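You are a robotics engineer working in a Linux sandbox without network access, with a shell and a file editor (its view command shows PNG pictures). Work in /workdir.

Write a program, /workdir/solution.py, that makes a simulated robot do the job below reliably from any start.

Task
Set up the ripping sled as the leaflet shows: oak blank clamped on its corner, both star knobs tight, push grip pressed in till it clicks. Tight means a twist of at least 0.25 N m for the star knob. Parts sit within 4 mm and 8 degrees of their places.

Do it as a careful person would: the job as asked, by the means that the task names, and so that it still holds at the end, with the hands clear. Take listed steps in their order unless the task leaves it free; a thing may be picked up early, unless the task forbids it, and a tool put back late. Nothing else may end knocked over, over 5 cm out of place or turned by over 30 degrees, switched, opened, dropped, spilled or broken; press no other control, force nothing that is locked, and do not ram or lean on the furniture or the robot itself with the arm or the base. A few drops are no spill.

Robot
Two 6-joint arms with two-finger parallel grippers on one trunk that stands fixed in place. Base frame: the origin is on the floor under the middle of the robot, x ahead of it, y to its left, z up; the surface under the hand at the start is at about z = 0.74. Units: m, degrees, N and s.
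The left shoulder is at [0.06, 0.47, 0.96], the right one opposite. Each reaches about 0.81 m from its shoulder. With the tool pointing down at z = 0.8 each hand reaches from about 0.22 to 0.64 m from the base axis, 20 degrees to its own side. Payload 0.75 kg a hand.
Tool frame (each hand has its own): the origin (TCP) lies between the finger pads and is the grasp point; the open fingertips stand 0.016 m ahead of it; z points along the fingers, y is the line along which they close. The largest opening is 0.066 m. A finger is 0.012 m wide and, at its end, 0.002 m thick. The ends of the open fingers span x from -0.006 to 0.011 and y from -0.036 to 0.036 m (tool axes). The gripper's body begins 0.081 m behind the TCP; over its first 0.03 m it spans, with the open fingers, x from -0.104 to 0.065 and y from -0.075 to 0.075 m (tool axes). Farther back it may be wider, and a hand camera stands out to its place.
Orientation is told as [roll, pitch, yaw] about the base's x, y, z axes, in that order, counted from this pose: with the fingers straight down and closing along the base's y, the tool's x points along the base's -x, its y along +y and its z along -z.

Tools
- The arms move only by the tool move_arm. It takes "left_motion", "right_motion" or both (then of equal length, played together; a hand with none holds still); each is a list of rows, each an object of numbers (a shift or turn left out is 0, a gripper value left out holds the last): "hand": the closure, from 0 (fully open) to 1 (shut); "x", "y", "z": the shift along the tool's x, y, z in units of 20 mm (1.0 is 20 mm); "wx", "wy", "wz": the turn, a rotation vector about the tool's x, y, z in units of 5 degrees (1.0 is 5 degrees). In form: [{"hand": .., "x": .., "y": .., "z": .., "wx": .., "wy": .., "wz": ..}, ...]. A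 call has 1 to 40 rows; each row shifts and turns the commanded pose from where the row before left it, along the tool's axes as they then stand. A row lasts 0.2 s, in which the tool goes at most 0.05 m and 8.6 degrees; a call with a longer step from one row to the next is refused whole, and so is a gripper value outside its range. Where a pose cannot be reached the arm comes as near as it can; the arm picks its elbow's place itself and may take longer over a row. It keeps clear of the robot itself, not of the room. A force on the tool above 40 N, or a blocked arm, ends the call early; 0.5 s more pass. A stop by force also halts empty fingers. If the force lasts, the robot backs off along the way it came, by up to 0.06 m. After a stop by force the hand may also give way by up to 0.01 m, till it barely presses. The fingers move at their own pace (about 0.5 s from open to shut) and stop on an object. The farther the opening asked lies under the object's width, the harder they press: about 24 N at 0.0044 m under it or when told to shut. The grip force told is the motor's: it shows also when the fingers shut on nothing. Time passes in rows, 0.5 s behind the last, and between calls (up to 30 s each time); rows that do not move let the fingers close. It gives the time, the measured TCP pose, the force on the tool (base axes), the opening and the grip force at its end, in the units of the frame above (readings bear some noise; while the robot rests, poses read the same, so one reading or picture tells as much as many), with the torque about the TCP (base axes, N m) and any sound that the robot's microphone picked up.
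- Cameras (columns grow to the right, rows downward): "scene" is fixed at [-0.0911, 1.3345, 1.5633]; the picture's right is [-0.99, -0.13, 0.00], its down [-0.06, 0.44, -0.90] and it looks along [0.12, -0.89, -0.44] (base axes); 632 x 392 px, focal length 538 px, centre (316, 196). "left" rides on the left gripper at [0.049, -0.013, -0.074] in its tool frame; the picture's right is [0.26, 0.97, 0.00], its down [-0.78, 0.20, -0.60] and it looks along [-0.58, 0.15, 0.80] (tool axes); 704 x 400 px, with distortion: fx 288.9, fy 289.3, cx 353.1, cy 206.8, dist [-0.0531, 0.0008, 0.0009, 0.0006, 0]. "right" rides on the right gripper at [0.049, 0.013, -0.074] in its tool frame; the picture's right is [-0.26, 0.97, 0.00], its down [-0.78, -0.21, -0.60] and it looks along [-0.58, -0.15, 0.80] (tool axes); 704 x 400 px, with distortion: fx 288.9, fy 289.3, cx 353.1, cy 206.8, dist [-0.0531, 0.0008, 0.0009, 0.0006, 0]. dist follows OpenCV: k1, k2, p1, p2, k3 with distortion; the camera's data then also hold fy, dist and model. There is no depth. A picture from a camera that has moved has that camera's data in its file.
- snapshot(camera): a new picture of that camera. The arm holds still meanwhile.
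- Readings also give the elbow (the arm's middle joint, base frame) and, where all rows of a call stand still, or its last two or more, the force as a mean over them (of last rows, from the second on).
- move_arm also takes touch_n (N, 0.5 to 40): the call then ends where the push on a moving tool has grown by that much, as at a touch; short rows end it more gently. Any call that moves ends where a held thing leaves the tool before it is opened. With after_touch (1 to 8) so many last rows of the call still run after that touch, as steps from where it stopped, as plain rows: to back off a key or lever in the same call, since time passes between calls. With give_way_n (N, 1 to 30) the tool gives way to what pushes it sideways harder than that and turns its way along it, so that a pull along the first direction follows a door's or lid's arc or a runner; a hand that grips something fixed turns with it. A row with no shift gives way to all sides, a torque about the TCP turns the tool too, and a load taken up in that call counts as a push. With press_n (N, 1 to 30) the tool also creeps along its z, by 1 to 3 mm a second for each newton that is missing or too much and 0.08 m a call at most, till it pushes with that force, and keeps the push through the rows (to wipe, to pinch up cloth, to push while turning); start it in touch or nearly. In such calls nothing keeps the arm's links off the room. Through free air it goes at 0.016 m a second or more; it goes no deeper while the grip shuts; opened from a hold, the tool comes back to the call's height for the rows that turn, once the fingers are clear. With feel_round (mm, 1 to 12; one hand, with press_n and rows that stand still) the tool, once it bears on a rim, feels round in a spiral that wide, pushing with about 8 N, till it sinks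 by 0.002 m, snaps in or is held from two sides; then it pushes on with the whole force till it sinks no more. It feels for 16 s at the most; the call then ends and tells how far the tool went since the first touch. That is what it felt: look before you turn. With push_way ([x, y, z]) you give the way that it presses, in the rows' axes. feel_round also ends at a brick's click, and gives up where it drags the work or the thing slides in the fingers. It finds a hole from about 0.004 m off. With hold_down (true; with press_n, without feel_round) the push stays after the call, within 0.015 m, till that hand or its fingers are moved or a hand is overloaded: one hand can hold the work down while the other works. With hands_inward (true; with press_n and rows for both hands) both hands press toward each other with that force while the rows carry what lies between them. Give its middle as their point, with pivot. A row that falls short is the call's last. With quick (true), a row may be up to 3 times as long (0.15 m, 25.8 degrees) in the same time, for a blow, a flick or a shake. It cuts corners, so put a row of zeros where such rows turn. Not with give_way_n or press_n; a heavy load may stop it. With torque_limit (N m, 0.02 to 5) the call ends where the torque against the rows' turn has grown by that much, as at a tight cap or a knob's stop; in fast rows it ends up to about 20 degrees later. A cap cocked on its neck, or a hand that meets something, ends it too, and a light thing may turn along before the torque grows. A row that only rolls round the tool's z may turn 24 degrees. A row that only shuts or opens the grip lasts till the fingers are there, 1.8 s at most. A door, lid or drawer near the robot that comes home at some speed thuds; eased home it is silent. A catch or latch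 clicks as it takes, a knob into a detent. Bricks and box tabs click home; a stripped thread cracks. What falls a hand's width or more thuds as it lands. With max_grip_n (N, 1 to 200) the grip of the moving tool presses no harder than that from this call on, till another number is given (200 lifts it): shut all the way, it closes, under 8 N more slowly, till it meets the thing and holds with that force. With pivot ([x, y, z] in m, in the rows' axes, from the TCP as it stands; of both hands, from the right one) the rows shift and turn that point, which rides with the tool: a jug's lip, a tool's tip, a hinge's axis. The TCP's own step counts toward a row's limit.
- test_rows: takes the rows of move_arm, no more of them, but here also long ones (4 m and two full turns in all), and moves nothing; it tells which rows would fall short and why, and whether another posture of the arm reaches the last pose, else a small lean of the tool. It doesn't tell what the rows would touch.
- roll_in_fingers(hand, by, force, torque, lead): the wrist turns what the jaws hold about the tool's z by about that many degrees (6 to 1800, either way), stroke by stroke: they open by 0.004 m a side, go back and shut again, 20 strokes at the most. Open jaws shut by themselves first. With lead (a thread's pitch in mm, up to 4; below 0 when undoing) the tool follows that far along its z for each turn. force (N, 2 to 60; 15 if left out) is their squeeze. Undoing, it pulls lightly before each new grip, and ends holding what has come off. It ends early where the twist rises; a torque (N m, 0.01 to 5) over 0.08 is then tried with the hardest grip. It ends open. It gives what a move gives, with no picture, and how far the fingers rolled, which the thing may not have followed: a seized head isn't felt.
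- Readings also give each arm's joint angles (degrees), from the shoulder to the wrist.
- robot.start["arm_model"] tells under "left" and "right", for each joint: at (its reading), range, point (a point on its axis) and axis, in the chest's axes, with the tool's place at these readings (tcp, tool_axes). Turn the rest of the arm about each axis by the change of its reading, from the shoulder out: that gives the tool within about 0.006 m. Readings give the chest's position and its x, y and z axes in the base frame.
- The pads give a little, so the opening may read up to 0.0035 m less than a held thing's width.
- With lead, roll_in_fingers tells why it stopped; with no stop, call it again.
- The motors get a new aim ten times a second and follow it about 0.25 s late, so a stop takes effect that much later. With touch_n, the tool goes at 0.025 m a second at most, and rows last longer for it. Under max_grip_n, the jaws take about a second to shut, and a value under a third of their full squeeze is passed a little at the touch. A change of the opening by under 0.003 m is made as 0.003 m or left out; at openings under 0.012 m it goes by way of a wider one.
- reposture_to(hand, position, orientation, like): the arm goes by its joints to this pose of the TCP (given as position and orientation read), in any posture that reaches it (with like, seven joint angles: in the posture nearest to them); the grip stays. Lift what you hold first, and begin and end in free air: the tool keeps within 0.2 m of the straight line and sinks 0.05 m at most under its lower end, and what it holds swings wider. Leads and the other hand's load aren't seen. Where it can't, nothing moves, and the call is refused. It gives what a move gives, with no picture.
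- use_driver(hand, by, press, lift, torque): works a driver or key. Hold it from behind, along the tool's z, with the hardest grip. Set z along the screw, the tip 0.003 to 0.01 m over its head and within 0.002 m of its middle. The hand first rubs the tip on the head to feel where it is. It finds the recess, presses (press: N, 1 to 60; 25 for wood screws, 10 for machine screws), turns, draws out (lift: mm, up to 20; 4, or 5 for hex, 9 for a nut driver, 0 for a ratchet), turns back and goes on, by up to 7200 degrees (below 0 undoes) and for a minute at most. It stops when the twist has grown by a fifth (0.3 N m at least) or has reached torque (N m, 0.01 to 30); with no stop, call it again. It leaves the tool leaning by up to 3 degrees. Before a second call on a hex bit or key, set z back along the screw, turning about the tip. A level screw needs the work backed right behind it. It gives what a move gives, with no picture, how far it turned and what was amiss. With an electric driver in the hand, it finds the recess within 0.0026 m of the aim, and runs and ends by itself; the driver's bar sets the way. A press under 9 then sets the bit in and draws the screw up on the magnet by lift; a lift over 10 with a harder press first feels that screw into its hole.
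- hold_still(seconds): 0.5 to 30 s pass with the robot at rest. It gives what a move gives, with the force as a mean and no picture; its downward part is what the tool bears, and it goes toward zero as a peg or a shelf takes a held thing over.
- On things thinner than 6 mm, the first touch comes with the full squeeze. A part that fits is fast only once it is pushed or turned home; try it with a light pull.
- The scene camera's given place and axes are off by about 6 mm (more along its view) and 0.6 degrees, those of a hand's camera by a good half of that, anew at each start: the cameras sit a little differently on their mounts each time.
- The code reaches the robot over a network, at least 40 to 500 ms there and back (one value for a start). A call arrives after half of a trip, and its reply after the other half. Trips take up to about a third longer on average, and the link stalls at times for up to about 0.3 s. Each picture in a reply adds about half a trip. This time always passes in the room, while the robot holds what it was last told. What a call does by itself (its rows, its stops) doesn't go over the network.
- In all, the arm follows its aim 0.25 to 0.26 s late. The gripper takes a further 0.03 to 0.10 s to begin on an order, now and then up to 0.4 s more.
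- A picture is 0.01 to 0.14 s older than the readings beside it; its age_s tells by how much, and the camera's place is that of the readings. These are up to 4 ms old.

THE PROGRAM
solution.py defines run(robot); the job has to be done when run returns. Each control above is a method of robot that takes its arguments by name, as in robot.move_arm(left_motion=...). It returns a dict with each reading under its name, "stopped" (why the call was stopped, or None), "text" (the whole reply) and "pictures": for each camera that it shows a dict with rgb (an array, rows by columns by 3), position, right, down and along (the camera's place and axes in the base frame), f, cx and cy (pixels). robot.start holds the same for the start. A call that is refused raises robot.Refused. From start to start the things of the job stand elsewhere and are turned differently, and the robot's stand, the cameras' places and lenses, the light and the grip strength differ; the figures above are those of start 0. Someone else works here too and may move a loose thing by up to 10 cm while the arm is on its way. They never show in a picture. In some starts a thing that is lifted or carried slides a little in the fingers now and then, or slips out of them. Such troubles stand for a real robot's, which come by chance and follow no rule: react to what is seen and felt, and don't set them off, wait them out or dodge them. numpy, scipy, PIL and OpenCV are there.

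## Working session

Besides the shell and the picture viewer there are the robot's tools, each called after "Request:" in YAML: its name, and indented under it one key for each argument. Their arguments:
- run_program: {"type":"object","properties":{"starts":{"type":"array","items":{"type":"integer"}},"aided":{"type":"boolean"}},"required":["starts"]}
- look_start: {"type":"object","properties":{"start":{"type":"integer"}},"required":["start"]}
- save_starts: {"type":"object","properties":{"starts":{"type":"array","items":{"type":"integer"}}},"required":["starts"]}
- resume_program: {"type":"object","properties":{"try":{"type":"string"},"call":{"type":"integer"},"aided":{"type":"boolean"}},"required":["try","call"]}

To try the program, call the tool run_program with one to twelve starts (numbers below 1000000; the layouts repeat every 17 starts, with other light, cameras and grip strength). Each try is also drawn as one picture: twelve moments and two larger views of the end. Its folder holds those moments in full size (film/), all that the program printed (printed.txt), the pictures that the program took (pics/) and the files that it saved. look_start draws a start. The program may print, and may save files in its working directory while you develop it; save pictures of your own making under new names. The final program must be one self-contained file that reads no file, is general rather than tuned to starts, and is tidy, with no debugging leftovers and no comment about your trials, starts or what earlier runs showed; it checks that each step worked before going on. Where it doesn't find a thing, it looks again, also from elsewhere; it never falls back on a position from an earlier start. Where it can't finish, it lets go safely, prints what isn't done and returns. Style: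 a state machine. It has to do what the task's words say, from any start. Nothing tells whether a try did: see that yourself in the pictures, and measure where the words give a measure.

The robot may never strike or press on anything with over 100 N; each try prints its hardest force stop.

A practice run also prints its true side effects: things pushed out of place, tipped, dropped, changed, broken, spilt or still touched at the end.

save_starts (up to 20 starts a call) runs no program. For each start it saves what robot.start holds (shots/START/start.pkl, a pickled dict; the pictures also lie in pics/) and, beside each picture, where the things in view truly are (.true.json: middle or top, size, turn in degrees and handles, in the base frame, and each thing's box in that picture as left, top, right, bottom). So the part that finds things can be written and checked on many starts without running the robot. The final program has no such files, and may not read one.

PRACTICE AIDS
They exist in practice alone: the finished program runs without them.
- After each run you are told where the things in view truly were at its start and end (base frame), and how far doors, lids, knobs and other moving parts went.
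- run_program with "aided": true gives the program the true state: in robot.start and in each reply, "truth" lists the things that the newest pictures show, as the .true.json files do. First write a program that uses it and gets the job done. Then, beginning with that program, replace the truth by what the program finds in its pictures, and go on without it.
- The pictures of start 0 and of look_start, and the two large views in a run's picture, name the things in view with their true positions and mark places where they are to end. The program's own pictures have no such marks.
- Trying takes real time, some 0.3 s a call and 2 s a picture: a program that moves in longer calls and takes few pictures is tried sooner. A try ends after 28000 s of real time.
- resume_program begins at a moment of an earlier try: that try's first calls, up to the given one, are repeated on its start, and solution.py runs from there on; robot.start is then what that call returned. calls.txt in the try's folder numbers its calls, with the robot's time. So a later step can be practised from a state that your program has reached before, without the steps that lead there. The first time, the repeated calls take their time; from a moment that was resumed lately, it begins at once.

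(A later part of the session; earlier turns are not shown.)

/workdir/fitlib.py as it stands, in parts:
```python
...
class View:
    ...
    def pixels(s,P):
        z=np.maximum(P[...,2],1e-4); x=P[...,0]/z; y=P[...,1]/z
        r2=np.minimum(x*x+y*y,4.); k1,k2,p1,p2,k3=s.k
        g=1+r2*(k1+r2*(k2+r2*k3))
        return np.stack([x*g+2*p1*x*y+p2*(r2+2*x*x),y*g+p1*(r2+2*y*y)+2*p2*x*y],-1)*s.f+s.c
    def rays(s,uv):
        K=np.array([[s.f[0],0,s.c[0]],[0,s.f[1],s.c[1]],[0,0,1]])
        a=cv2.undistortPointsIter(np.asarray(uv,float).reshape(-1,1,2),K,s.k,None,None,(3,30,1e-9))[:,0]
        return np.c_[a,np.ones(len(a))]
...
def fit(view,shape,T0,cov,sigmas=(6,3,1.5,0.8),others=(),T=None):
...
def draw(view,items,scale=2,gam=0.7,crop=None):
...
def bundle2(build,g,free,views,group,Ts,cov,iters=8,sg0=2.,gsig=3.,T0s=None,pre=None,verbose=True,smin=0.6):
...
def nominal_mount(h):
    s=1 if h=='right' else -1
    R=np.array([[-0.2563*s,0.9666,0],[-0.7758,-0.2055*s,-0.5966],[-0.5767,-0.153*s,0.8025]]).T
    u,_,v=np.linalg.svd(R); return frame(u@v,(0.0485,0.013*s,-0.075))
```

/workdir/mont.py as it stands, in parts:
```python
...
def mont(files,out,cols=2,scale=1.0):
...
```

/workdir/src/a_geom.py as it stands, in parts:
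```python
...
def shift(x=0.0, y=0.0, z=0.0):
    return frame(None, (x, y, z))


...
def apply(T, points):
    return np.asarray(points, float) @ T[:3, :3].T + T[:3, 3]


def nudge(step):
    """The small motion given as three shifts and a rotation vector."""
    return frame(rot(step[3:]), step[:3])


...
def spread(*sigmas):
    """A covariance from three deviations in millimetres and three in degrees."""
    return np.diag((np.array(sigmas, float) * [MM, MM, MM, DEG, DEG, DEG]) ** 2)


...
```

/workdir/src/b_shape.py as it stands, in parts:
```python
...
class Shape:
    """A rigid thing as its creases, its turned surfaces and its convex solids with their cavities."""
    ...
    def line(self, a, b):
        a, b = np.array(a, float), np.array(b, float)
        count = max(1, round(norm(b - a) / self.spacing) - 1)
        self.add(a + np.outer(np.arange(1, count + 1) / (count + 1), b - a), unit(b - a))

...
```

```bash
cd /workdir && cat sledm.py sledfit.py fingerfit.py mont.py vis.py && cat solution.py | tail -80
```

```text
from fitlib import *
G1=dict(L=300,W=129,H=18,px=-32,py=70,pl=49.3,pw=37.3,pd=8,sx=-32,sy=129,sl=31.2,sw=17.2,sd=14,hx=44,hy=70,hr=6.25,gx=38,gr=6.05,tx=10,ty=70,tr=3.95,th=76,tc=3.1,nr=7.5,nh=6.5)
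def sled(g=G1,sp=3*MM):
    g={k:v*MM for k,v in g.items()}
    s=Shape(sp); cav=[]
    o=rectangle(g['W'],g['L']); s.loop(o,0)
    for sg in(-1,1):
        for (x,y,l,w,d) in((g['px'],g['py'],g['pl'],g['pw'],g['pd']),(g['sx'],g['sy'],g['sl'],g['sw'],g['sd'])):
            r=rectangle(l,w,x,sg*y); s.loop(r,0); s.loop(r,-d); cav.append(prism_planes(r,-d,0.01))
        s.circle(g['hr'],0,g['hx'],sg*g['hy'])
        s.lathe([(g['tr'],0.040),(g['tr'],0.074)],g['tx'],sg*g['ty'])
        s.circle(g['tc'],g['th'],g['tx'],sg*g['ty'])
        s.solid(prism_planes(polygon(g['tr'],g['tx'],sg*g['ty']),0,g['th']-0.001))
    s.circle(g['gr'],0,g['gx'],0)
    s.solid(prism_planes(o,-g['H'],0),cav)
    return s
def lock(v,d,S,W):
    best=None; cov=spread(15,15,10,4,4,6)
    for yaw in (-7,0,7):
      for dx,dy in((0,0),(-.012,0),(.012,0),(0,-.012),(0,.012)):
        tcp=np.array(d[d['h']+'_position'])
        T0=inv(v.given)@shift(*tcp)@frame(rot_z(yaw*DEG),(dx,dy,0))@shift(*-tcp)@W
        r=fit(v,S,T0,cov,(12,8,5,3,2,1.2,0.8))
        if best is None or r[2]>best[2]: best=r
    return best
from fitlib import *
from mont import mont
G0=dict(L=300,W=130,H=18,px=-34,py=70,pl=49.5,pw=37.5,pd=5,sx=-34,sy=129,sl=31.5,sw=17.5,sd=10,hx=44,hy=70,hr=6.3,gx=38,gr=6.3,tx=10,ty=70,tr=4,th=76)
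def sled(g,sp=3*MM):
    g={k:v*MM for k,v in g.items()}
    s=Shape(sp); cav=[]
    o=rectangle(g['W'],g['L']); s.loop(o,0)
    for sg in(-1,1):
        for (x,y,l,w,d) in((g['px'],g['py'],g['pl'],g['pw'],g['pd']),(g['sx'],g['sy'],g['sl'],g['sw'],g['sd'])):
            r=rectangle(l,w,x,sg*y); s.loop(r,0); s.loop(r,-d); cav.append(prism_planes(r,-d,0.01))
        s.circle(g['hr'],0,g['hx'],sg*g['hy'])
        s.circle(g['tr'],g['th'],g['tx'],sg*g['ty']); s.lathe([(g['tr'],0.045),(g['tr'],0.072)],g['tx'],sg*g['ty'])
        s.solid(prism_planes(polygon(g['tr'],g['tx'],sg*g['ty']),0,g['th']))
    s.circle(g['gr'],0,g['gx'],0)
    s.solid(prism_planes(o,-g['H'],0),cav)
    return s
def crude_mask(log,h):
    st=np.array([d['pic']['rgb'].max(2) for d in log if d['h']==h]); m=(np.percentile(st,65,axis=0)<85).astype(np.uint8)
    n,lab,s,_=cv2.connectedComponentsWithStats(m); out=np.zeros_like(m)
    for k in range(1,n):
        if s[k,4]>8000: out|=(lab==k).astype(np.uint8)
    return 1-cv2.dilate(out,np.ones((9,9),np.uint8))
if __name__=='__main__':
    log=pickle.load(open('runs/005_start0/log.pkl','rb'))
    S=sled(G0); W=shift(0.442,-0.025,0.761); masks={h:crude_mask(log,h) for h in('left','right')}
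    ims=[];out=[]
    for i,d in enumerate(log):
        v=View(d['pic']); v.free=masks[d['h']]
        best=None
        cov=spread(15,15,10,4,4,6)
        for yaw in (-7,0,7):
          for dx,dy in((0,0),(-.012,0),(.012,0),(0,-.012),(0,.012)):
            tcp=np.array(d[d['h']+'_position'])
            T0=inv(v.given)@shift(*tcp)@frame(rot_z(yaw*DEG),(dx,dy,0))@shift(*-tcp)@W
            r=fit(v,S,T0,cov,(12,8,5,3,2,1.2,0.8))
            if best is None or r[2]>best[2]: best=r
        print(i,d['h'],round(best[2],2),len(best[3]['w']),gap(inv(v.given)@W,best[0])/[MM,MM,MM,DEG,DEG,DEG])
        out.append(best[0]); ims.append(draw(v,[(S,best[0])],1))
    pickle.dump((out,masks),open('v/poses005.pkl','wb'))
    mont(ims[:12],'v/a.png',3,0.95)
from fitlib import *
import base
from mont import mont
F0={}
for s,(a,b) in (('p',(-4.,7.)),('m',(-1.,10.))):
    F0.update({s+'x0':a,s+'x1':b,s+'zt':16.,s+'xf':a-9.,s+'xn':b+16.,s+'e':0.,s+'ax':(a+b)/2,s+'az':-4.5,s+'wf':-7.+a+4,s+'wn':b+7,s+'ox':b+10,s+'oy':20.,s+'t':1.5,s+'sf':0.})
def fingers(g,w):
    S=Shape(1.2*MM)
    for s,sg in(('p',1),('m',-1)):
        G=lambda k:g[s+k]*MM
        y=sg*(w/2+G('e')); zt=G('zt'); y2=y+sg*G('sf')
        S.line((G('x0'),y,zt),(G('x1'),y,zt)); S.line((G('x0'),y,zt),(G('xf'),y2,-0.045))
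        S.line((G('x1'),y+sg*G('t'),zt),(G('ox'),y+sg*G('oy'),-0.02))
        S.line((G('ax'),y,G('az')),(G('wf'),y2,-0.04)); S.line((G('ax'),y,G('az')),(G('wn'),y2,-0.04))
    return S
if __name__=='__main__':
    views=[];group=[];Ts=[];ws=[]
    for st in (0,3,6,10):
        log=pickle.load(open(f'runs/008_start{st}/log.pkl','rb'))
        for h in('left','right'):
            for d in [d for d in log if d['tag'][0]=='f' and d['h']==h][:2]:
                views.append(View(d['pic']));group.append(len(Ts));ws.append(d[h+'_width'])
            Ts.append(inv(nominal_mount(h)))
    T0=list(Ts);cov=spread(2.5,2.5,2.5,.3,.3,.3)
    bl=lambda g,i:fingers(g,ws[i])
    g,Ts=bundle2(bl,F0,[],views,group,Ts,cov,iters=8,sg0=14,T0s=T0,smin=5)
    g,Ts=bundle2(bl,g,[k for k in F0 if k[1:] not in('e','sf','t','ox')],views,group,Ts,cov,iters=16,sg0=8,T0s=T0,smin=1.5,gsig=1.5)
    g,Ts=bundle2(bl,g,[k for k in F0 if k[1:] not in('ox',)],views,group,Ts,cov,iters=14,sg0=2,T0s=T0,gsig=1.5)
    for a,b in zip(Ts,T0): print(gap(b,a)/[MM,MM,MM,DEG,DEG,DEG])
    mont([draw(views[i],[(bl(g,i),Ts[group[i]])],1.3,0.5,(120,90,600,400)) for i in (0,1,2,3,4,6,8,10,12)],'v/a.png',3)
    pickle.dump((g,Ts),open('v/fing.pkl','wb'))
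import sys, cv2, numpy as np
def mont(files,out,cols=2,scale=1.0):
    ims=[cv2.imread(f) if isinstance(f,str) else f for f in files]
    ims=[cv2.resize(i,None,fx=scale,fy=scale,interpolation=cv2.INTER_CUBIC if scale>1 else cv2.INTER_AREA) for i in ims]
    h=max(i.shape[0] for i in ims); w=max(i.shape[1] for i in ims)
    rows=(len(ims)+cols-1)//cols
    M=np.zeros((rows*h,cols*w,3),np.uint8)
    for k,i in enumerate(ims):
        M[k//cols*h:k//cols*h+i.shape[0],k%cols*w:k%cols*w+i.shape[1]]=i
    cv2.imwrite(out,M)
if __name__=='__main__':
    mont(sys.argv[4:],sys.argv[1],int(sys.argv[2]),float(sys.argv[3]))
import numpy as np, cv2, pickle, math
from base import *
class Cam:
    def __init__(s,pic):
        s.f,s.fy,s.cx,s.cy=pic['f'],pic['fy'],pic['cx'],pic['cy']; s.k=np.array(pic['dist'],float)
    def px(s,P):
        z=np.maximum(P[...,2],1e-4); x=P[...,0]/z; y=P[...,1]/z
        r2=np.minimum(x*x+y*y,5.); k1,k2,p1,p2,k3=s.k
        g=1+r2*(k1+r2*(k2+r2*k3))
        return np.stack([s.cx+s.f*(x*g+2*p1*x*y+p2*(r2+2*x*x)),s.cy+s.fy*(y*g+p1*(r2+2*y*y)+2*p2*x*y)],-1)
    def ray(s,uv):
        K=np.array([[s.f,0,s.cx],[0,s.fy,s.cy],[0,0,1]])
        a=cv2.undistortPointsIter(np.asarray(uv,float).reshape(-1,1,2),K,s.k,None,None,(3,30,1e-9))[:,0]
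        return np.c_[a,np.ones(len(a))]
def campose(pic):
    R=np.array([pic['right'],pic['down'],pic['along']]).T
    u,_,v=np.linalg.svd(R); return np.array(pic['position'],float),u@v
def ortho(pic,p,R,x0,x1,y0,y1,z,res=0.0005):
    xs=np.arange(x1,x0,-res);ys=np.arange(y1,y0,-res)
    X,Y=np.meshgrid(xs,ys,indexing='ij')
    P=(np.stack([X,Y,np.full_like(X,z)],-1)-p)@R
    uv=Cam(pic).px(P).astype(np.float32)
    return cv2.remap(pic['rgb'][...,::-1],uv[...,0],uv[...,1],cv2.INTER_CUBIC)
    def hold(s,n=3,hand=None): return s.go(s.cp,s.cR,n=n,hand=hand)
    def snap(s,tag=''):
        k=s.robot.snapshot(camera=s.h)
        d={a:b for a,b in s.r.items() if a not in('pictures','text')}
        d.update(pic=k['pictures'][s.h],h=s.h,tag=tag,cp=s.cp,cR=s.cR,truth=k.get('truth'))
        s.log.append(d); return d
def qrows(h,cp,cR,qs,hand=None):
    rows=[]
    for q in qs:
        p,R=fk(h,q); rows+=rows_to(cp,cR,p,R,n=1,hand=hand); cp,cR=p,R
    return rows,cp,cR
def goq(s,q,n=None,tail=0,hand=None,**kw):
    q0=ik(s.h,s.cp,s.cR) if getattr(s,'cq',None) is None else s.cq
    if n is None:
        n=1
        while True:
            P=[fk(s.h,q0+(q-q0)*k/n) for k in range(n+1)]
            if all(np.linalg.norm(a[0]-b[0])<0.04 and Rot.from_matrix(a[1].T@b[1]).magnitude()<0.14 for a,b in zip(P,P[1:])): break
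            n+=1
    qs=[q0+(q-q0)*k/n for k in range(1,n+1)]+[q]*tail
    for k in range(0,len(qs),40):
        rows,s.cp,s.cR=qrows(s.h,s.cp,s.cR,qs[k:k+40],hand)
        s.r=s.robot.move_arm(**{s.h+'_motion':rows},**kw)
    s.cq=q.copy(); return s.r
Arm.goq=goq
np.set_printoptions(precision=2,suppress=True,linewidth=200)
HULL=np.array([[x,y,z] for x in(-.104,.065) for y in(-.075,.075) for z in(-.111,-.081)]+[[0,.036,.016],[0,-.036,.016]])
LIM=np.radians([[-170,170],[-100,66],[20,172],[-170,170],[12,120],[-165,165]])
def okq(h,q,zmin):
    if q is None or (q<LIM[:,0]).any() or (q>LIM[:,1]).any(): return False
    p,R=fk(h,q);P=HULL@R.T+p
    return P[:,2].min()>zmin and P[:,0].max()<0.74 and P[:,0].min()>0.15
def okpath(h,a,b,zmin): return all(okq(h,a+(b-a)*t,zmin) for t in np.linspace(0,1,12)[1:])
def run(robot):
    log=[];rng=np.random.default_rng(int(robot.start['left_position'][0]*1e4))
    arms={h:Arm(robot,h,log) for h in('left','right')}
    for h,A in arms.items():
        p=[0.3,-0.42*SG[h],1.05]
        A.r=robot.reposture_to(hand=h,position=p,orientation=[0,0,0]);A.cp,A.cR=np.array(p),ori([0,0,0]);A.cq=ik(h,A.cp,A.cR)
    T={(t['name'],tuple(t['centre'])):t for t in robot.start['truth']}
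    for h,A in arms.items():
        A.goq(ik(h,np.array([0.36,-0.15*SG[h],1.05]),tool(20*SG[h],0)))
        T.update({(t['name'],tuple(t['centre'])):t for t in A.snap('over')['truth']})
        A.goq(ik(h,np.array([0.3,-0.42*SG[h],1.05]),tool(0,0)))
    sled=np.array([t['centre'] for t in T.values() if t['name']=='ripping sled'][0]);sled[2]=.761
    for h,A in arms.items():
        home=A.cq.copy();pic=robot.start['pictures'][h];p0,R0_=pose(robot.start,h)
        Mp=R0_.T@(pic['position']-p0);MR=R0_.T@np.array([pic['right'],pic['down'],pic['along']]).T
        def sees(q,pt):
            p,R=fk(h,q);c=MR.T@(R.T@(pt-p)-Mp);return c[0]/c[2],c[1]/c[2],c[2]
        def visit(test,zr,tag,around,rad,tilt):
            for k in range(6000):
                p=np.r_[around[:2]+rng.uniform(-rad,rad,2),rng.uniform(*zr)]
                a=math.degrees(math.atan2(p[1]-SH[h][1],p[0]-SH[h][0]))
                q=ik(h,p,tool(a+rng.uniform(-60,60),rng.uniform(*tilt),rng.uniform(-80,80)))
                if okq(h,q,zr[0]-0.016) and test(q):
                    if okpath(h,A.cq,q,0.85): A.goq(q,tail=2)
                    else:
                        up=lambda q:ik(h,fk(h,q)[0]+[0,0,0.08],fk(h,q)[1])
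                        a,b=up(A.cq),up(q)
                        if a is None or b is None or not okpath(h,a,b,0.86): continue
                        A.goq(a);A.goq(b);A.goq(q,tail=2)
                    d=A.snap(tag);d['cq']=q;return True
        def t1(q):
            u,v,z=sees(q,sled);return abs(u)<0.5 and -0.55<v<-0.05 and 0.12<z<0.36
        for k in range(22): visit(t1,(0.88,1.05),'sled',sled,0.3,(-25,45))
        done=set()
        for (n,c),t in T.items():
            c=np.array(c)
            if n in done or n in('ripping sled','leaflet','rubber ring') or np.linalg.norm(c[:2]-SH[h][:2])>0.56: continue
            done.add(n)
            def t2(q):
                u,v,z=sees(q,c);return abs(u)<0.25 and -0.55<v<-0.1 and 0.08<z<(0.17 if 'blank' not in n else .25)
            for k in range(3): visit(t2,(0.85,0.9) if n in('heel post','short oak blank') else (0.835,0.87),('part',t),c,0.12,(-20,40))
        A.goq(ik(h,A.cp*[1,1,0]+[0,0,.95],A.cR) if ik(h,A.cp*[1,1,0]+[0,0,.95],A.cR) is not None else A.cq)
        A.goq(ik(h,np.array([0.40,sled[1]-SG[h]*(0.25 if h=='left' else 0.2),0.92]),tool(SG[h]*(0 if h=='left' else 40),-10,0)))
        for hand in (0,0.4,0.7,0):
            A.hold(3,hand);d=A.snap(('f',hand))
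        A.goq(home)
    pickle.dump(log,open('log.pkl','wb'));print(len(log))
```

View /workdir/start0/pics/000_scene.png

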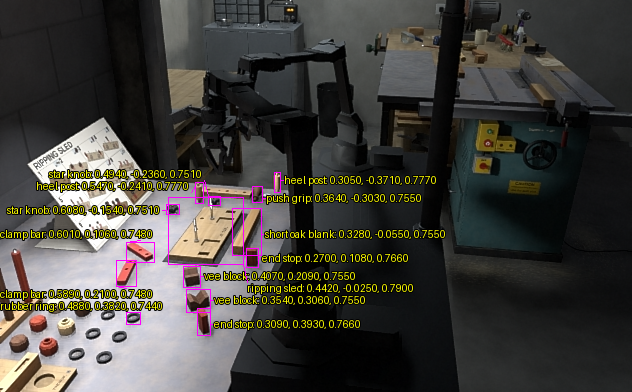

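```bash
cd /workdir && cat > /tmp/a.py <<'E'
from fitlib import *
from mont import mont
log=pickle.load(open('runs/008_start0/log.pkl','rb'))
ims=[]
for d in log:
    if d['tag'][0]=='f' and d['h']=='right':
        im=(255*(d['pic']['rgb'][...,::-1]/255.)**0.5).astype(np.uint8); ims.append(im)
mont([ims[0],ims[2]],'v/a.png',1,2.0)
E
PYTHONPATH=. python /tmp/a.py
```

```text
Traceback (most recent call last):
  File "/tmp/a.py", line 1, in <module>
    from fitlib import *
  File "/workdir/fitlib.py", line 2, in <module>
    from b_shape import *
  File "/workdir/src/b_shape.py", line 1, in <module>
    from a_geom import *
  File "/workdir/src/a_geom.py", line 3, in <module>
    import cv2
ModuleNotFoundError: No module named 'cv2'
```

View /workdir/v/a.png

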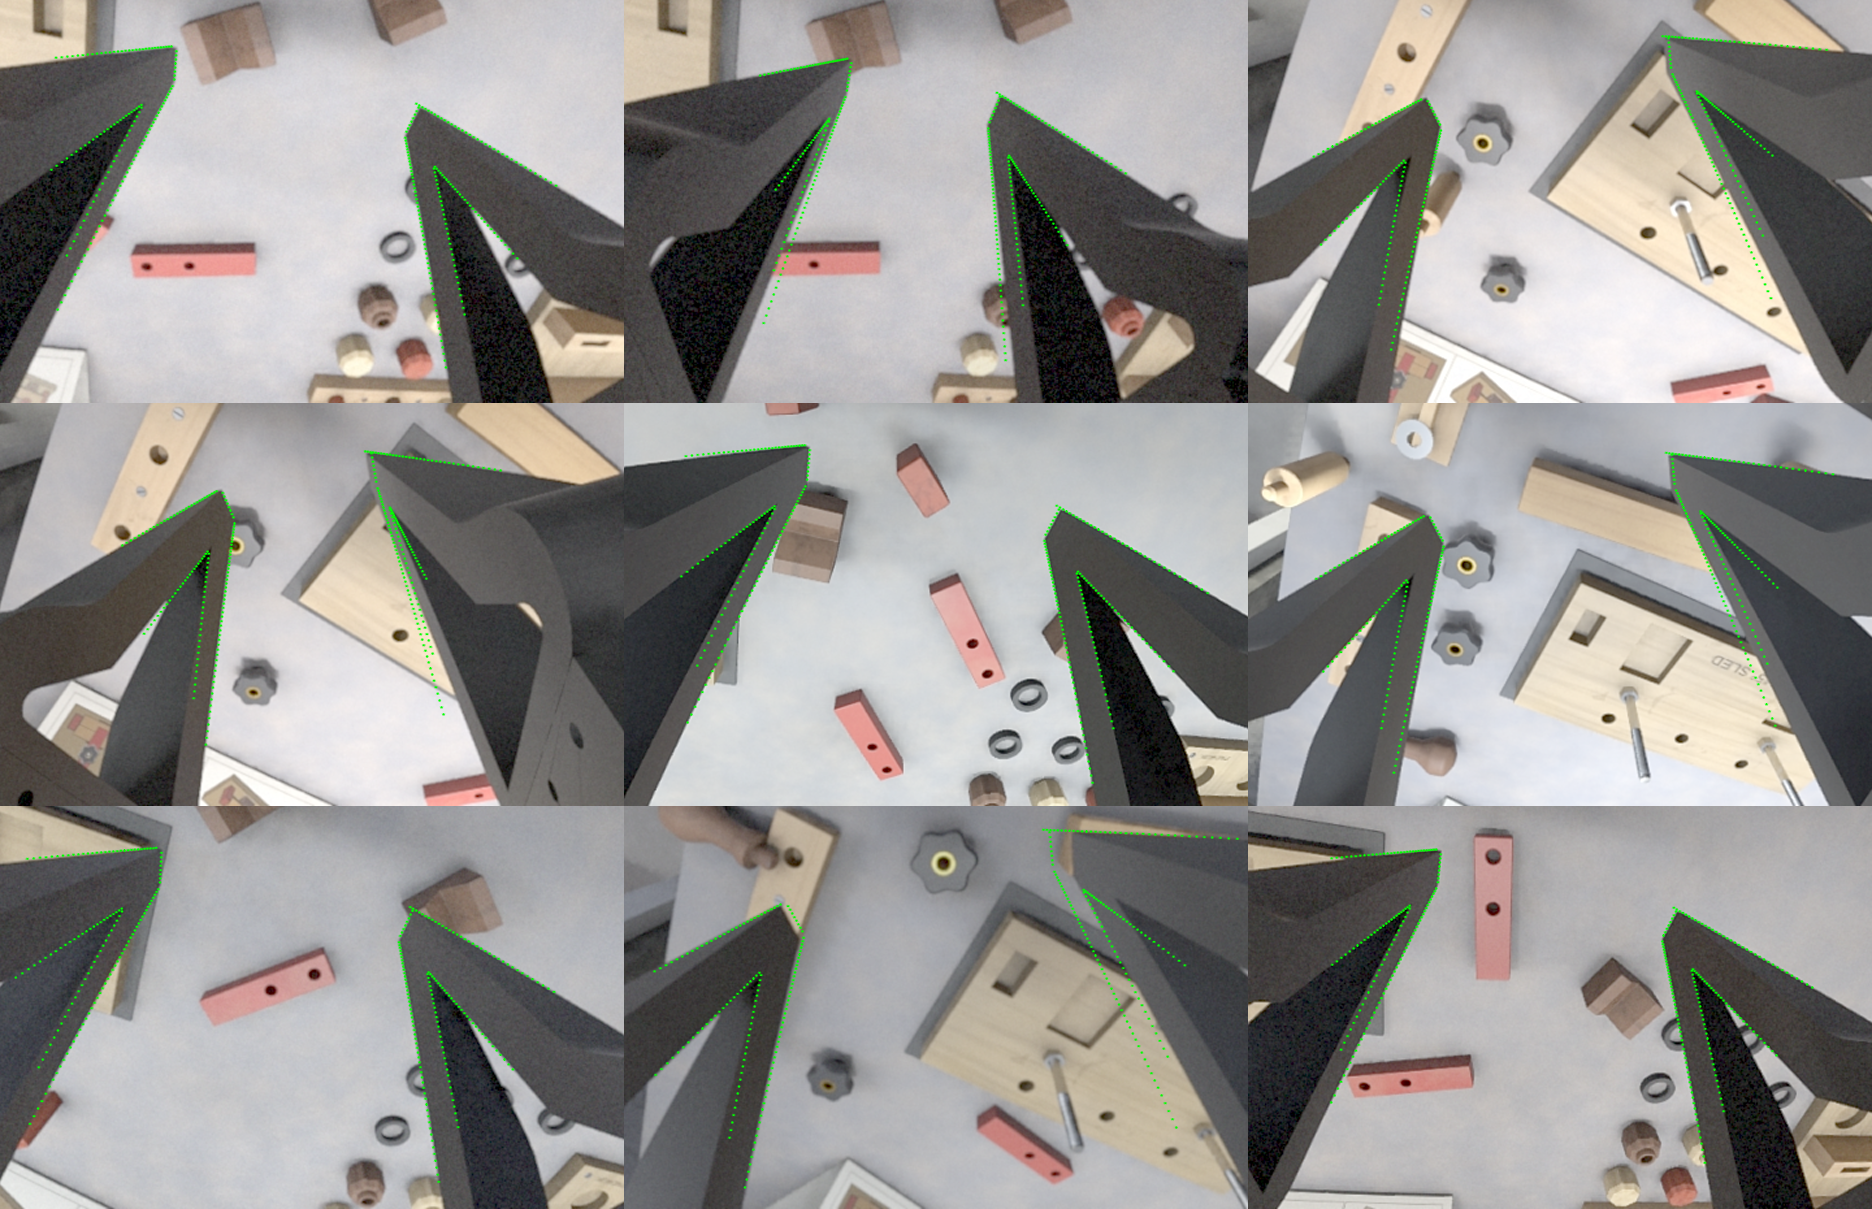

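```bash
cd /workdir && echo $PYTHONPATH; cat > py <<'E'
#!/bin/bash
PYTHONPATH=/workdir:/workdir/src:$PYTHONPATH exec python "$@"
E
chmod +x py; ./py /tmp/a.py
```

```text
(no output)
```

View /workdir/v/a.png

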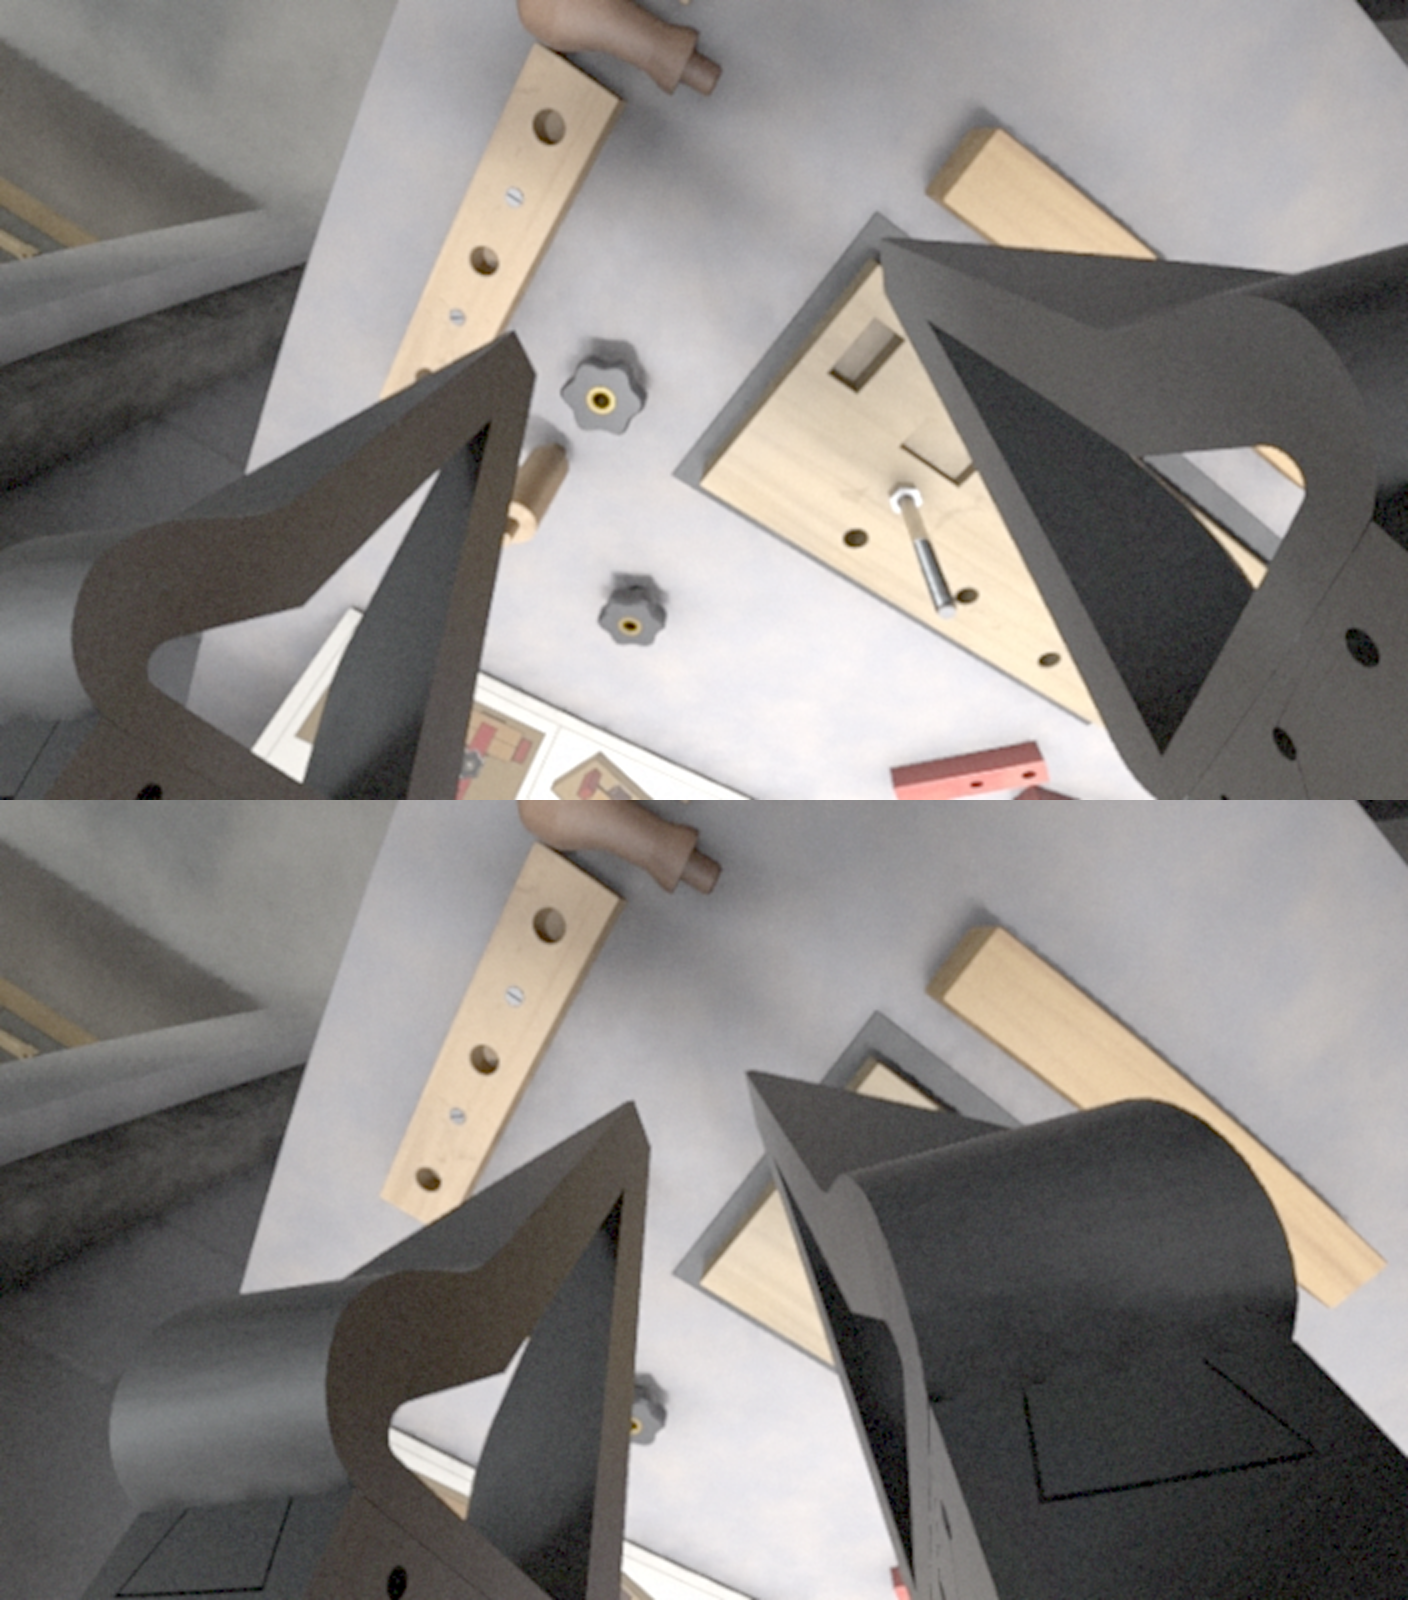

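```bash
cd /workdir && cat > /tmp/a.py <<'E'
from fitlib import *
from scipy.optimize import least_squares
log=pickle.load(open('runs/008_start0/log.pkl','rb'))
F=[d for d in log if d['tag'][0]=='f' and d['h']=='right']
v=View(F[0]['pic']); print([d['right_width'] for d in F])
obs={'tn':[(0,-1,514,331),(0,1,881,238),(2,-1,633,301),(2,1,747,272)],
'tf':[(0,-1,535,373),(0,1,885,290),(2,-1,650,347)],
'ap':[(0,-1,491,420),(0,1,929,320),(2,-1,625,388)],
'we':[(0,-1,302,605),(0,1,1140,457),(2,-1,505,571),(2,1,852,513)],
'cc':[(0,-1,275,512),(0,1,1108,330),(2,-1,477,470),(2,1,830,392)]}
M=nominal_mount('right')
def res(x):
    T=inv(M@nudge(x[:6]*[MM,MM,MM,DEG,DEG,DEG])); r=list(x[:6]/[3,3,3,.3,.3,.3])
    for k,(n,o) in enumerate(obs.items()):
        p=x[6+3*k:9+3*k]*MM
        for i,s,u,w in o:
            r+=list(v.pixels(apply(T,[p[0],s*(p[1]+F[i]['right_width']/2),p[2]]))-(np.array([u,w])+.5)/2+.5)
    return r
s=least_squares(res,np.r_[np.zeros(6),np.tile([5,0,0.],5)])
print(s.x[:6]); print(dict(zip(obs,s.x[6:].reshape(-1,3)))); print(s.fun[6:])
T=inv(M@nudge(s.x[:6]*[MM,MM,MM,DEG,DEG,DEG]));Ti=inv(T)
def onplane(i,sg,u,w,e=0):
    r=Ti[:3,:3]@v.rays([(np.array([u,w])+.5)/2-.5])[0]; t=(sg*(F[i]['right_width']/2+e*MM)-Ti[1,3])/r[1]; return (Ti[:3,3]+t*r)/MM
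for n,a in dict(farL=(0,-1,478,680),farL2=(0,-1,462,795),wfL=(0,-1,410,790),wb=(0,1,1162,757),farR=(0,1,1100,735),farL3=(2,-1,617,790),wf3=(2,-1,585,790),boss=(0,-1,72,640),boss2=(0,-1,130,540)).items(): print(n,onplane(*a))
E
./py /tmp/a.py
```

```text
[0.0661, 0.04, 0.02, 0.0661]
[ 0.31 -0.07 -0.05  0.06  0.17  0.15]
{'tn': array([ 8.84,  0.24, 18.5 ]), 'tf': array([ 0.04, -0.23, 17.11]), 'ap': array([ 3.07,  1.69, -0.49]), 'we': array([ 10.98,   6.26, -40.84]), 'cc': array([ 19.42,   6.29, -35.12])}
[ 0.12 -0.09  0.52  0.36  0.09 -0.35 -0.18 -0.08  0.    0.28  0.4   0.19  0.31 -0.64  0.   -0.26 -0.31  0.01 -0.32  0.38 -0.22  1.41 -1.93 -0.55 -1.14  1.37  0.29 -1.21  1.18 -0.61  2.36  0.75  0.27
 -1.17 -1.02  0.21]
farL [-12.31 -33.05 -36.79]
farL2 [-15.8  -33.05 -49.12]
wfL [ -6.85 -33.05 -51.83]
wb [  0.55  33.05 -58.95]
farR [ -8.73  33.05 -53.39]
farL3 [ -6.96 -10.   -53.5 ]
wf3 [ -0.15 -10.   -55.9 ]
boss [ 28.68 -33.05 -56.62]
boss2 [ 30.28 -33.05 -49.71]
```

```bash
cd /workdir && cat > fingerfit.py <<'E'
from fitlib import *
from mont import mont
F0=dict(x0=0.,x1=8.8,zt=17.3,zn=18.,e=0.,sl=6.5,xf=-4.,ax=3.07,az=-0.5,wf=1.,wn=11.,cx=19.4,ox=20.,oy=20.,t=.5)
def fingers(g,w):
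    S=Shape(1.2*MM); G={k:v*MM for k,v in g.items()}
    for sg in(1,-1):
        P=lambda x,z:(x,sg*(w/2+G['e']+G['sl']*(0.017-z)/0.057),z)
        S.line(P(G['x0'],G['zt']),P(G['x1'],G['zn'])); S.line(P(G['x0'],G['zt']),P(G['xf'],-0.045))
        S.line((G['x1'],sg*(w/2+G['t']),G['zn']),(G['ox'],sg*(w/2+G['oy']),-0.02))
        S.line(P(G['ax'],G['az']),P(G['wf'],-0.045)); S.line(P(G['ax'],G['az']),P(G['wn'],-0.040))
    return S
if __name__=='__main__':
    from scipy.optimize import least_squares
    log=pickle.load(open('runs/008_start0/log.pkl','rb'))
    F=[d for d in log if d['tag'][0]=='f' and d['h']=='right']; v=View(F[0]['pic'])
    T=inv(nominal_mount('right')@nudge(np.array([.31,-.07,-.05,.06,.17,.15])*[MM,MM,MM,DEG,DEG,DEG]))
    Ti=inv(T)
    def on(i,sg,u,w):
        r=Ti[:3,:3]@v.rays([(np.array([u,w])+.5)/2-.5])[0]; o=Ti[:3,3]; k=6.5/57
        t=(F[i]['right_width']/2+k*(0.017-o[2])-sg*o[1])/(sg*r[1]+k*r[2]); return (o+t*r)/MM
    for n,a in dict(farL=(0,-1,478,680),farL2=(0,-1,462,795),wfL=(0,-1,410,790),wb=(0,1,1162,757),farR=(0,1,1100,735),farL3=(2,-1,617,790),wf3=(2,-1,585,790),boss=(0,-1,72,640),boss2=(0,-1,130,540),b3=(0,1,1375,460),b4=(0,1,1300,320)).items(): print(n,on(*a))
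    def plane(i,sg,u,w,z):
        r=Ti[:3,:3]@v.rays([(np.array([u,w])+.5)/2-.5])[0]; o=Ti[:3,3]; t=(z-o[2])/r[2]; p=o+t*r; p[1]=sg*p[1]-F[i]['right_width']/2; return p/MM
    for a in((0,-1,246,470),(0,1,1290,272),(2,-1,345,478),(2,1,1020,328)):
        print([plane(*a,z) for z in(-.01,-.02,-.03)])
E
./py fingerfit.py
```

```text
farL [-19.64 -38.66 -32.18]
farL2 [-25.61 -40.14 -45.17]
wfL [-15.7  -40.48 -48.12]
wb [-18.73  40.97 -52.49]
farR [-29.46  40.18 -45.56]
farL3 [-24.24 -17.28 -46.8 ]
wf3 [-15.98 -17.6  -49.68]
boss [ 25.25 -41.08 -53.44]
boss2 [ 27.48 -40.21 -45.81]
b3 [ 22.76  41.27 -55.05]
b4 [ 27.68  40.57 -48.96]
[array([ 10.1 ,  38.18, -10.  ]), array([ 16.01,  25.17, -20.  ]), array([ 21.91,  12.17, -30.  ])]
[array([  4.4 ,  44.58, -10.  ]), array([ 11.18,  34.69, -20.  ]), array([ 17.97,  24.8 , -30.  ])]
[array([  4.54,  46.46, -10.  ]), array([ 11.3 ,  35.72, -20.  ]), array([ 18.06,  24.99, -30.  ])]
[array([  4.72,  33.55, -10.  ]), array([ 11.46,  28.9 , -20.  ]), array([ 18.19,  24.25, -30.  ])]
```

```bash
cd /workdir && cat > fingerfit.py <<'E'
from fitlib import *
from mont import mont
F0=dict(x0=0.,x1=8.8,zt=17.3,zn=18.,e=0.,sl=6.3,xf=-25.,ax=3.07,az=-0.5,wf=-14.,wn=11.,ox=18.,oy=24.7,t=.5)
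def fingers(g,w):
    S=Shape(1.2*MM); G={k:v*MM for k,v in g.items()}
    for sg in(1,-1):
        P=lambda x,z:(x,sg*(w/2+G['e']+G['sl']*(0.017-z)/0.057),z)
        S.line(P(G['x0'],G['zt']),P(G['x1'],G['zn'])); S.line(P(G['x0'],G['zt']),P(G['xf'],-0.045))
        S.line((G['x1'],sg*(w/2+G['t']),G['zn']),(G['ox'],sg*(w/2+G['oy']),-0.03))
        S.line(P(G['ax'],G['az']),P(G['wf'],-0.045)); S.line(P(G['ax'],G['az']),P(G['wn'],-0.040))
    return S
if __name__=='__main__':
    views=[];group=[];Ts=[];ws=[];T0=[]
    for st in (0,3,6,10):
        log=pickle.load(open(f'runs/008_start{st}/log.pkl','rb'))
        for h in('left','right'):
            ds=[d for d in log if d['tag'][0]=='f' and d['h']==h][:3]
            for d in ds:
                views.append(View(d['pic']));group.append(len(Ts));ws.append(d[h+'_width'])
            N=inv(nominal_mount(h)); S=fingers(F0,ws[-3]); cov=spread(4,4,4,.4,.4,.4)
            best=max((fit(views[-3],S,N,cov,(8,5,3,2,1.2),T=N@shift(dx,dy,dz)) for dx in(-.004,0,.004) for dy in(-.004,0,.004) for dz in(-.004,0,.004)),key=lambda r:r[2])
            print(best[2]); Ts.append(best[0]); T0.append(N)
    cov=spread(2.5,2.5,2.5,.3,.3,.3)
    bl=lambda g,i:fingers(g,ws[i])
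    g,Ts=bundle2(bl,F0,list(F0),views,group,Ts,cov,iters=12,sg0=4,T0s=T0,smin=1.2,gsig=1.5)
    g,Ts=bundle2(bl,g,list(F0),views,group,Ts,cov,iters=12,sg0=1.5,T0s=T0,gsig=1.5)
    print({k:round(v*1000-F0[k]*999,2) if 0 else round(float(v),2) for k,v in g.items()})
    for a,b in zip(Ts,T0): print(gap(inv(b),inv(a))/[MM,MM,MM,DEG,DEG,DEG])
    mont([draw(views[i],[(bl(g,i),Ts[group[i]])],1.3,0.5,(120,90,600,400)) for i in (0,1,2,3,4,5,9,15,18)],'v/a.png',3)
    pickle.dump((g,Ts),open('v/fing.pkl','wb'))
E
./py fingerfit.py
```

```text
0.7522468373438383
0.7040036236097426
0.7447757291618783
0.7119207909751732
0.6712442766615834
0.49680356683626276
0.7624856221258742
0.6441663253294885
{'x0': (-0.57, 0.51), 'x1': (9.09, 0.5), 'zt': (14.25, 0.66), 'zn': (14.13, 0.66), 'e': (-0.34, 0.09), 'sl': (5.8, 0.1), 'xf': (-22.14, 0.54), 'ax': (3.08, 0.48), 'az': (-3.7, 0.61), 'wf': (-12.02, 0.53), 'wn': (10.24, 0.5), 'ox': (18.02, 0.51), 'oy': (21.45, 0.38), 't': (2.44, 0.37)} rms 0.33229033838822947
{'x0': (-0.56, 0.49), 'x1': (9.13, 0.49), 'zt': (14.39, 0.61), 'zn': (14.26, 0.61), 'e': (-0.31, 0.07), 'sl': (5.77, 0.05), 'xf': (-22.19, 0.52), 'ax': (3.09, 0.48), 'az': (-3.43, 0.6), 'wf': (-12.05, 0.52), 'wn': (10.21, 0.5), 'ox': (18.01, 0.5), 'oy': (21.41, 0.3), 't': (2.28, 0.2)} rms 0.26557946702021784
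{'x0': -0.56, 'x1': 9.13, 'zt': 14.39, 'zn': 14.26, 'e': -0.31, 'sl': 5.77, 'xf': -22.19, 'ax': 3.09, 'az': -3.43, 'wf': -12.05, 'wn': 10.21, 'ox': 18.01, 'oy': 21.41, 't': 2.28}
[ 2.47 -0.79 -1.89  0.07 -0.04  0.13]
[-0.04  2.76 -3.65  0.41  0.46 -0.03]
[-1.13 -1.64  1.78 -0.32  0.09 -0.09]
[-0.24 -0.99 -2.57  0.58  0.07  0.08]
[ 5.21 -0.41  1.36  0.15 -0.11  0.08]
[ 2.72  1.93  4.82 -0.09 -0.69  0.27]
[-1.76  0.27 -4.09  0.06  0.43 -0.29]
[ 0.41  0.7   4.76 -0.12 -0.22 -0.  ]
```

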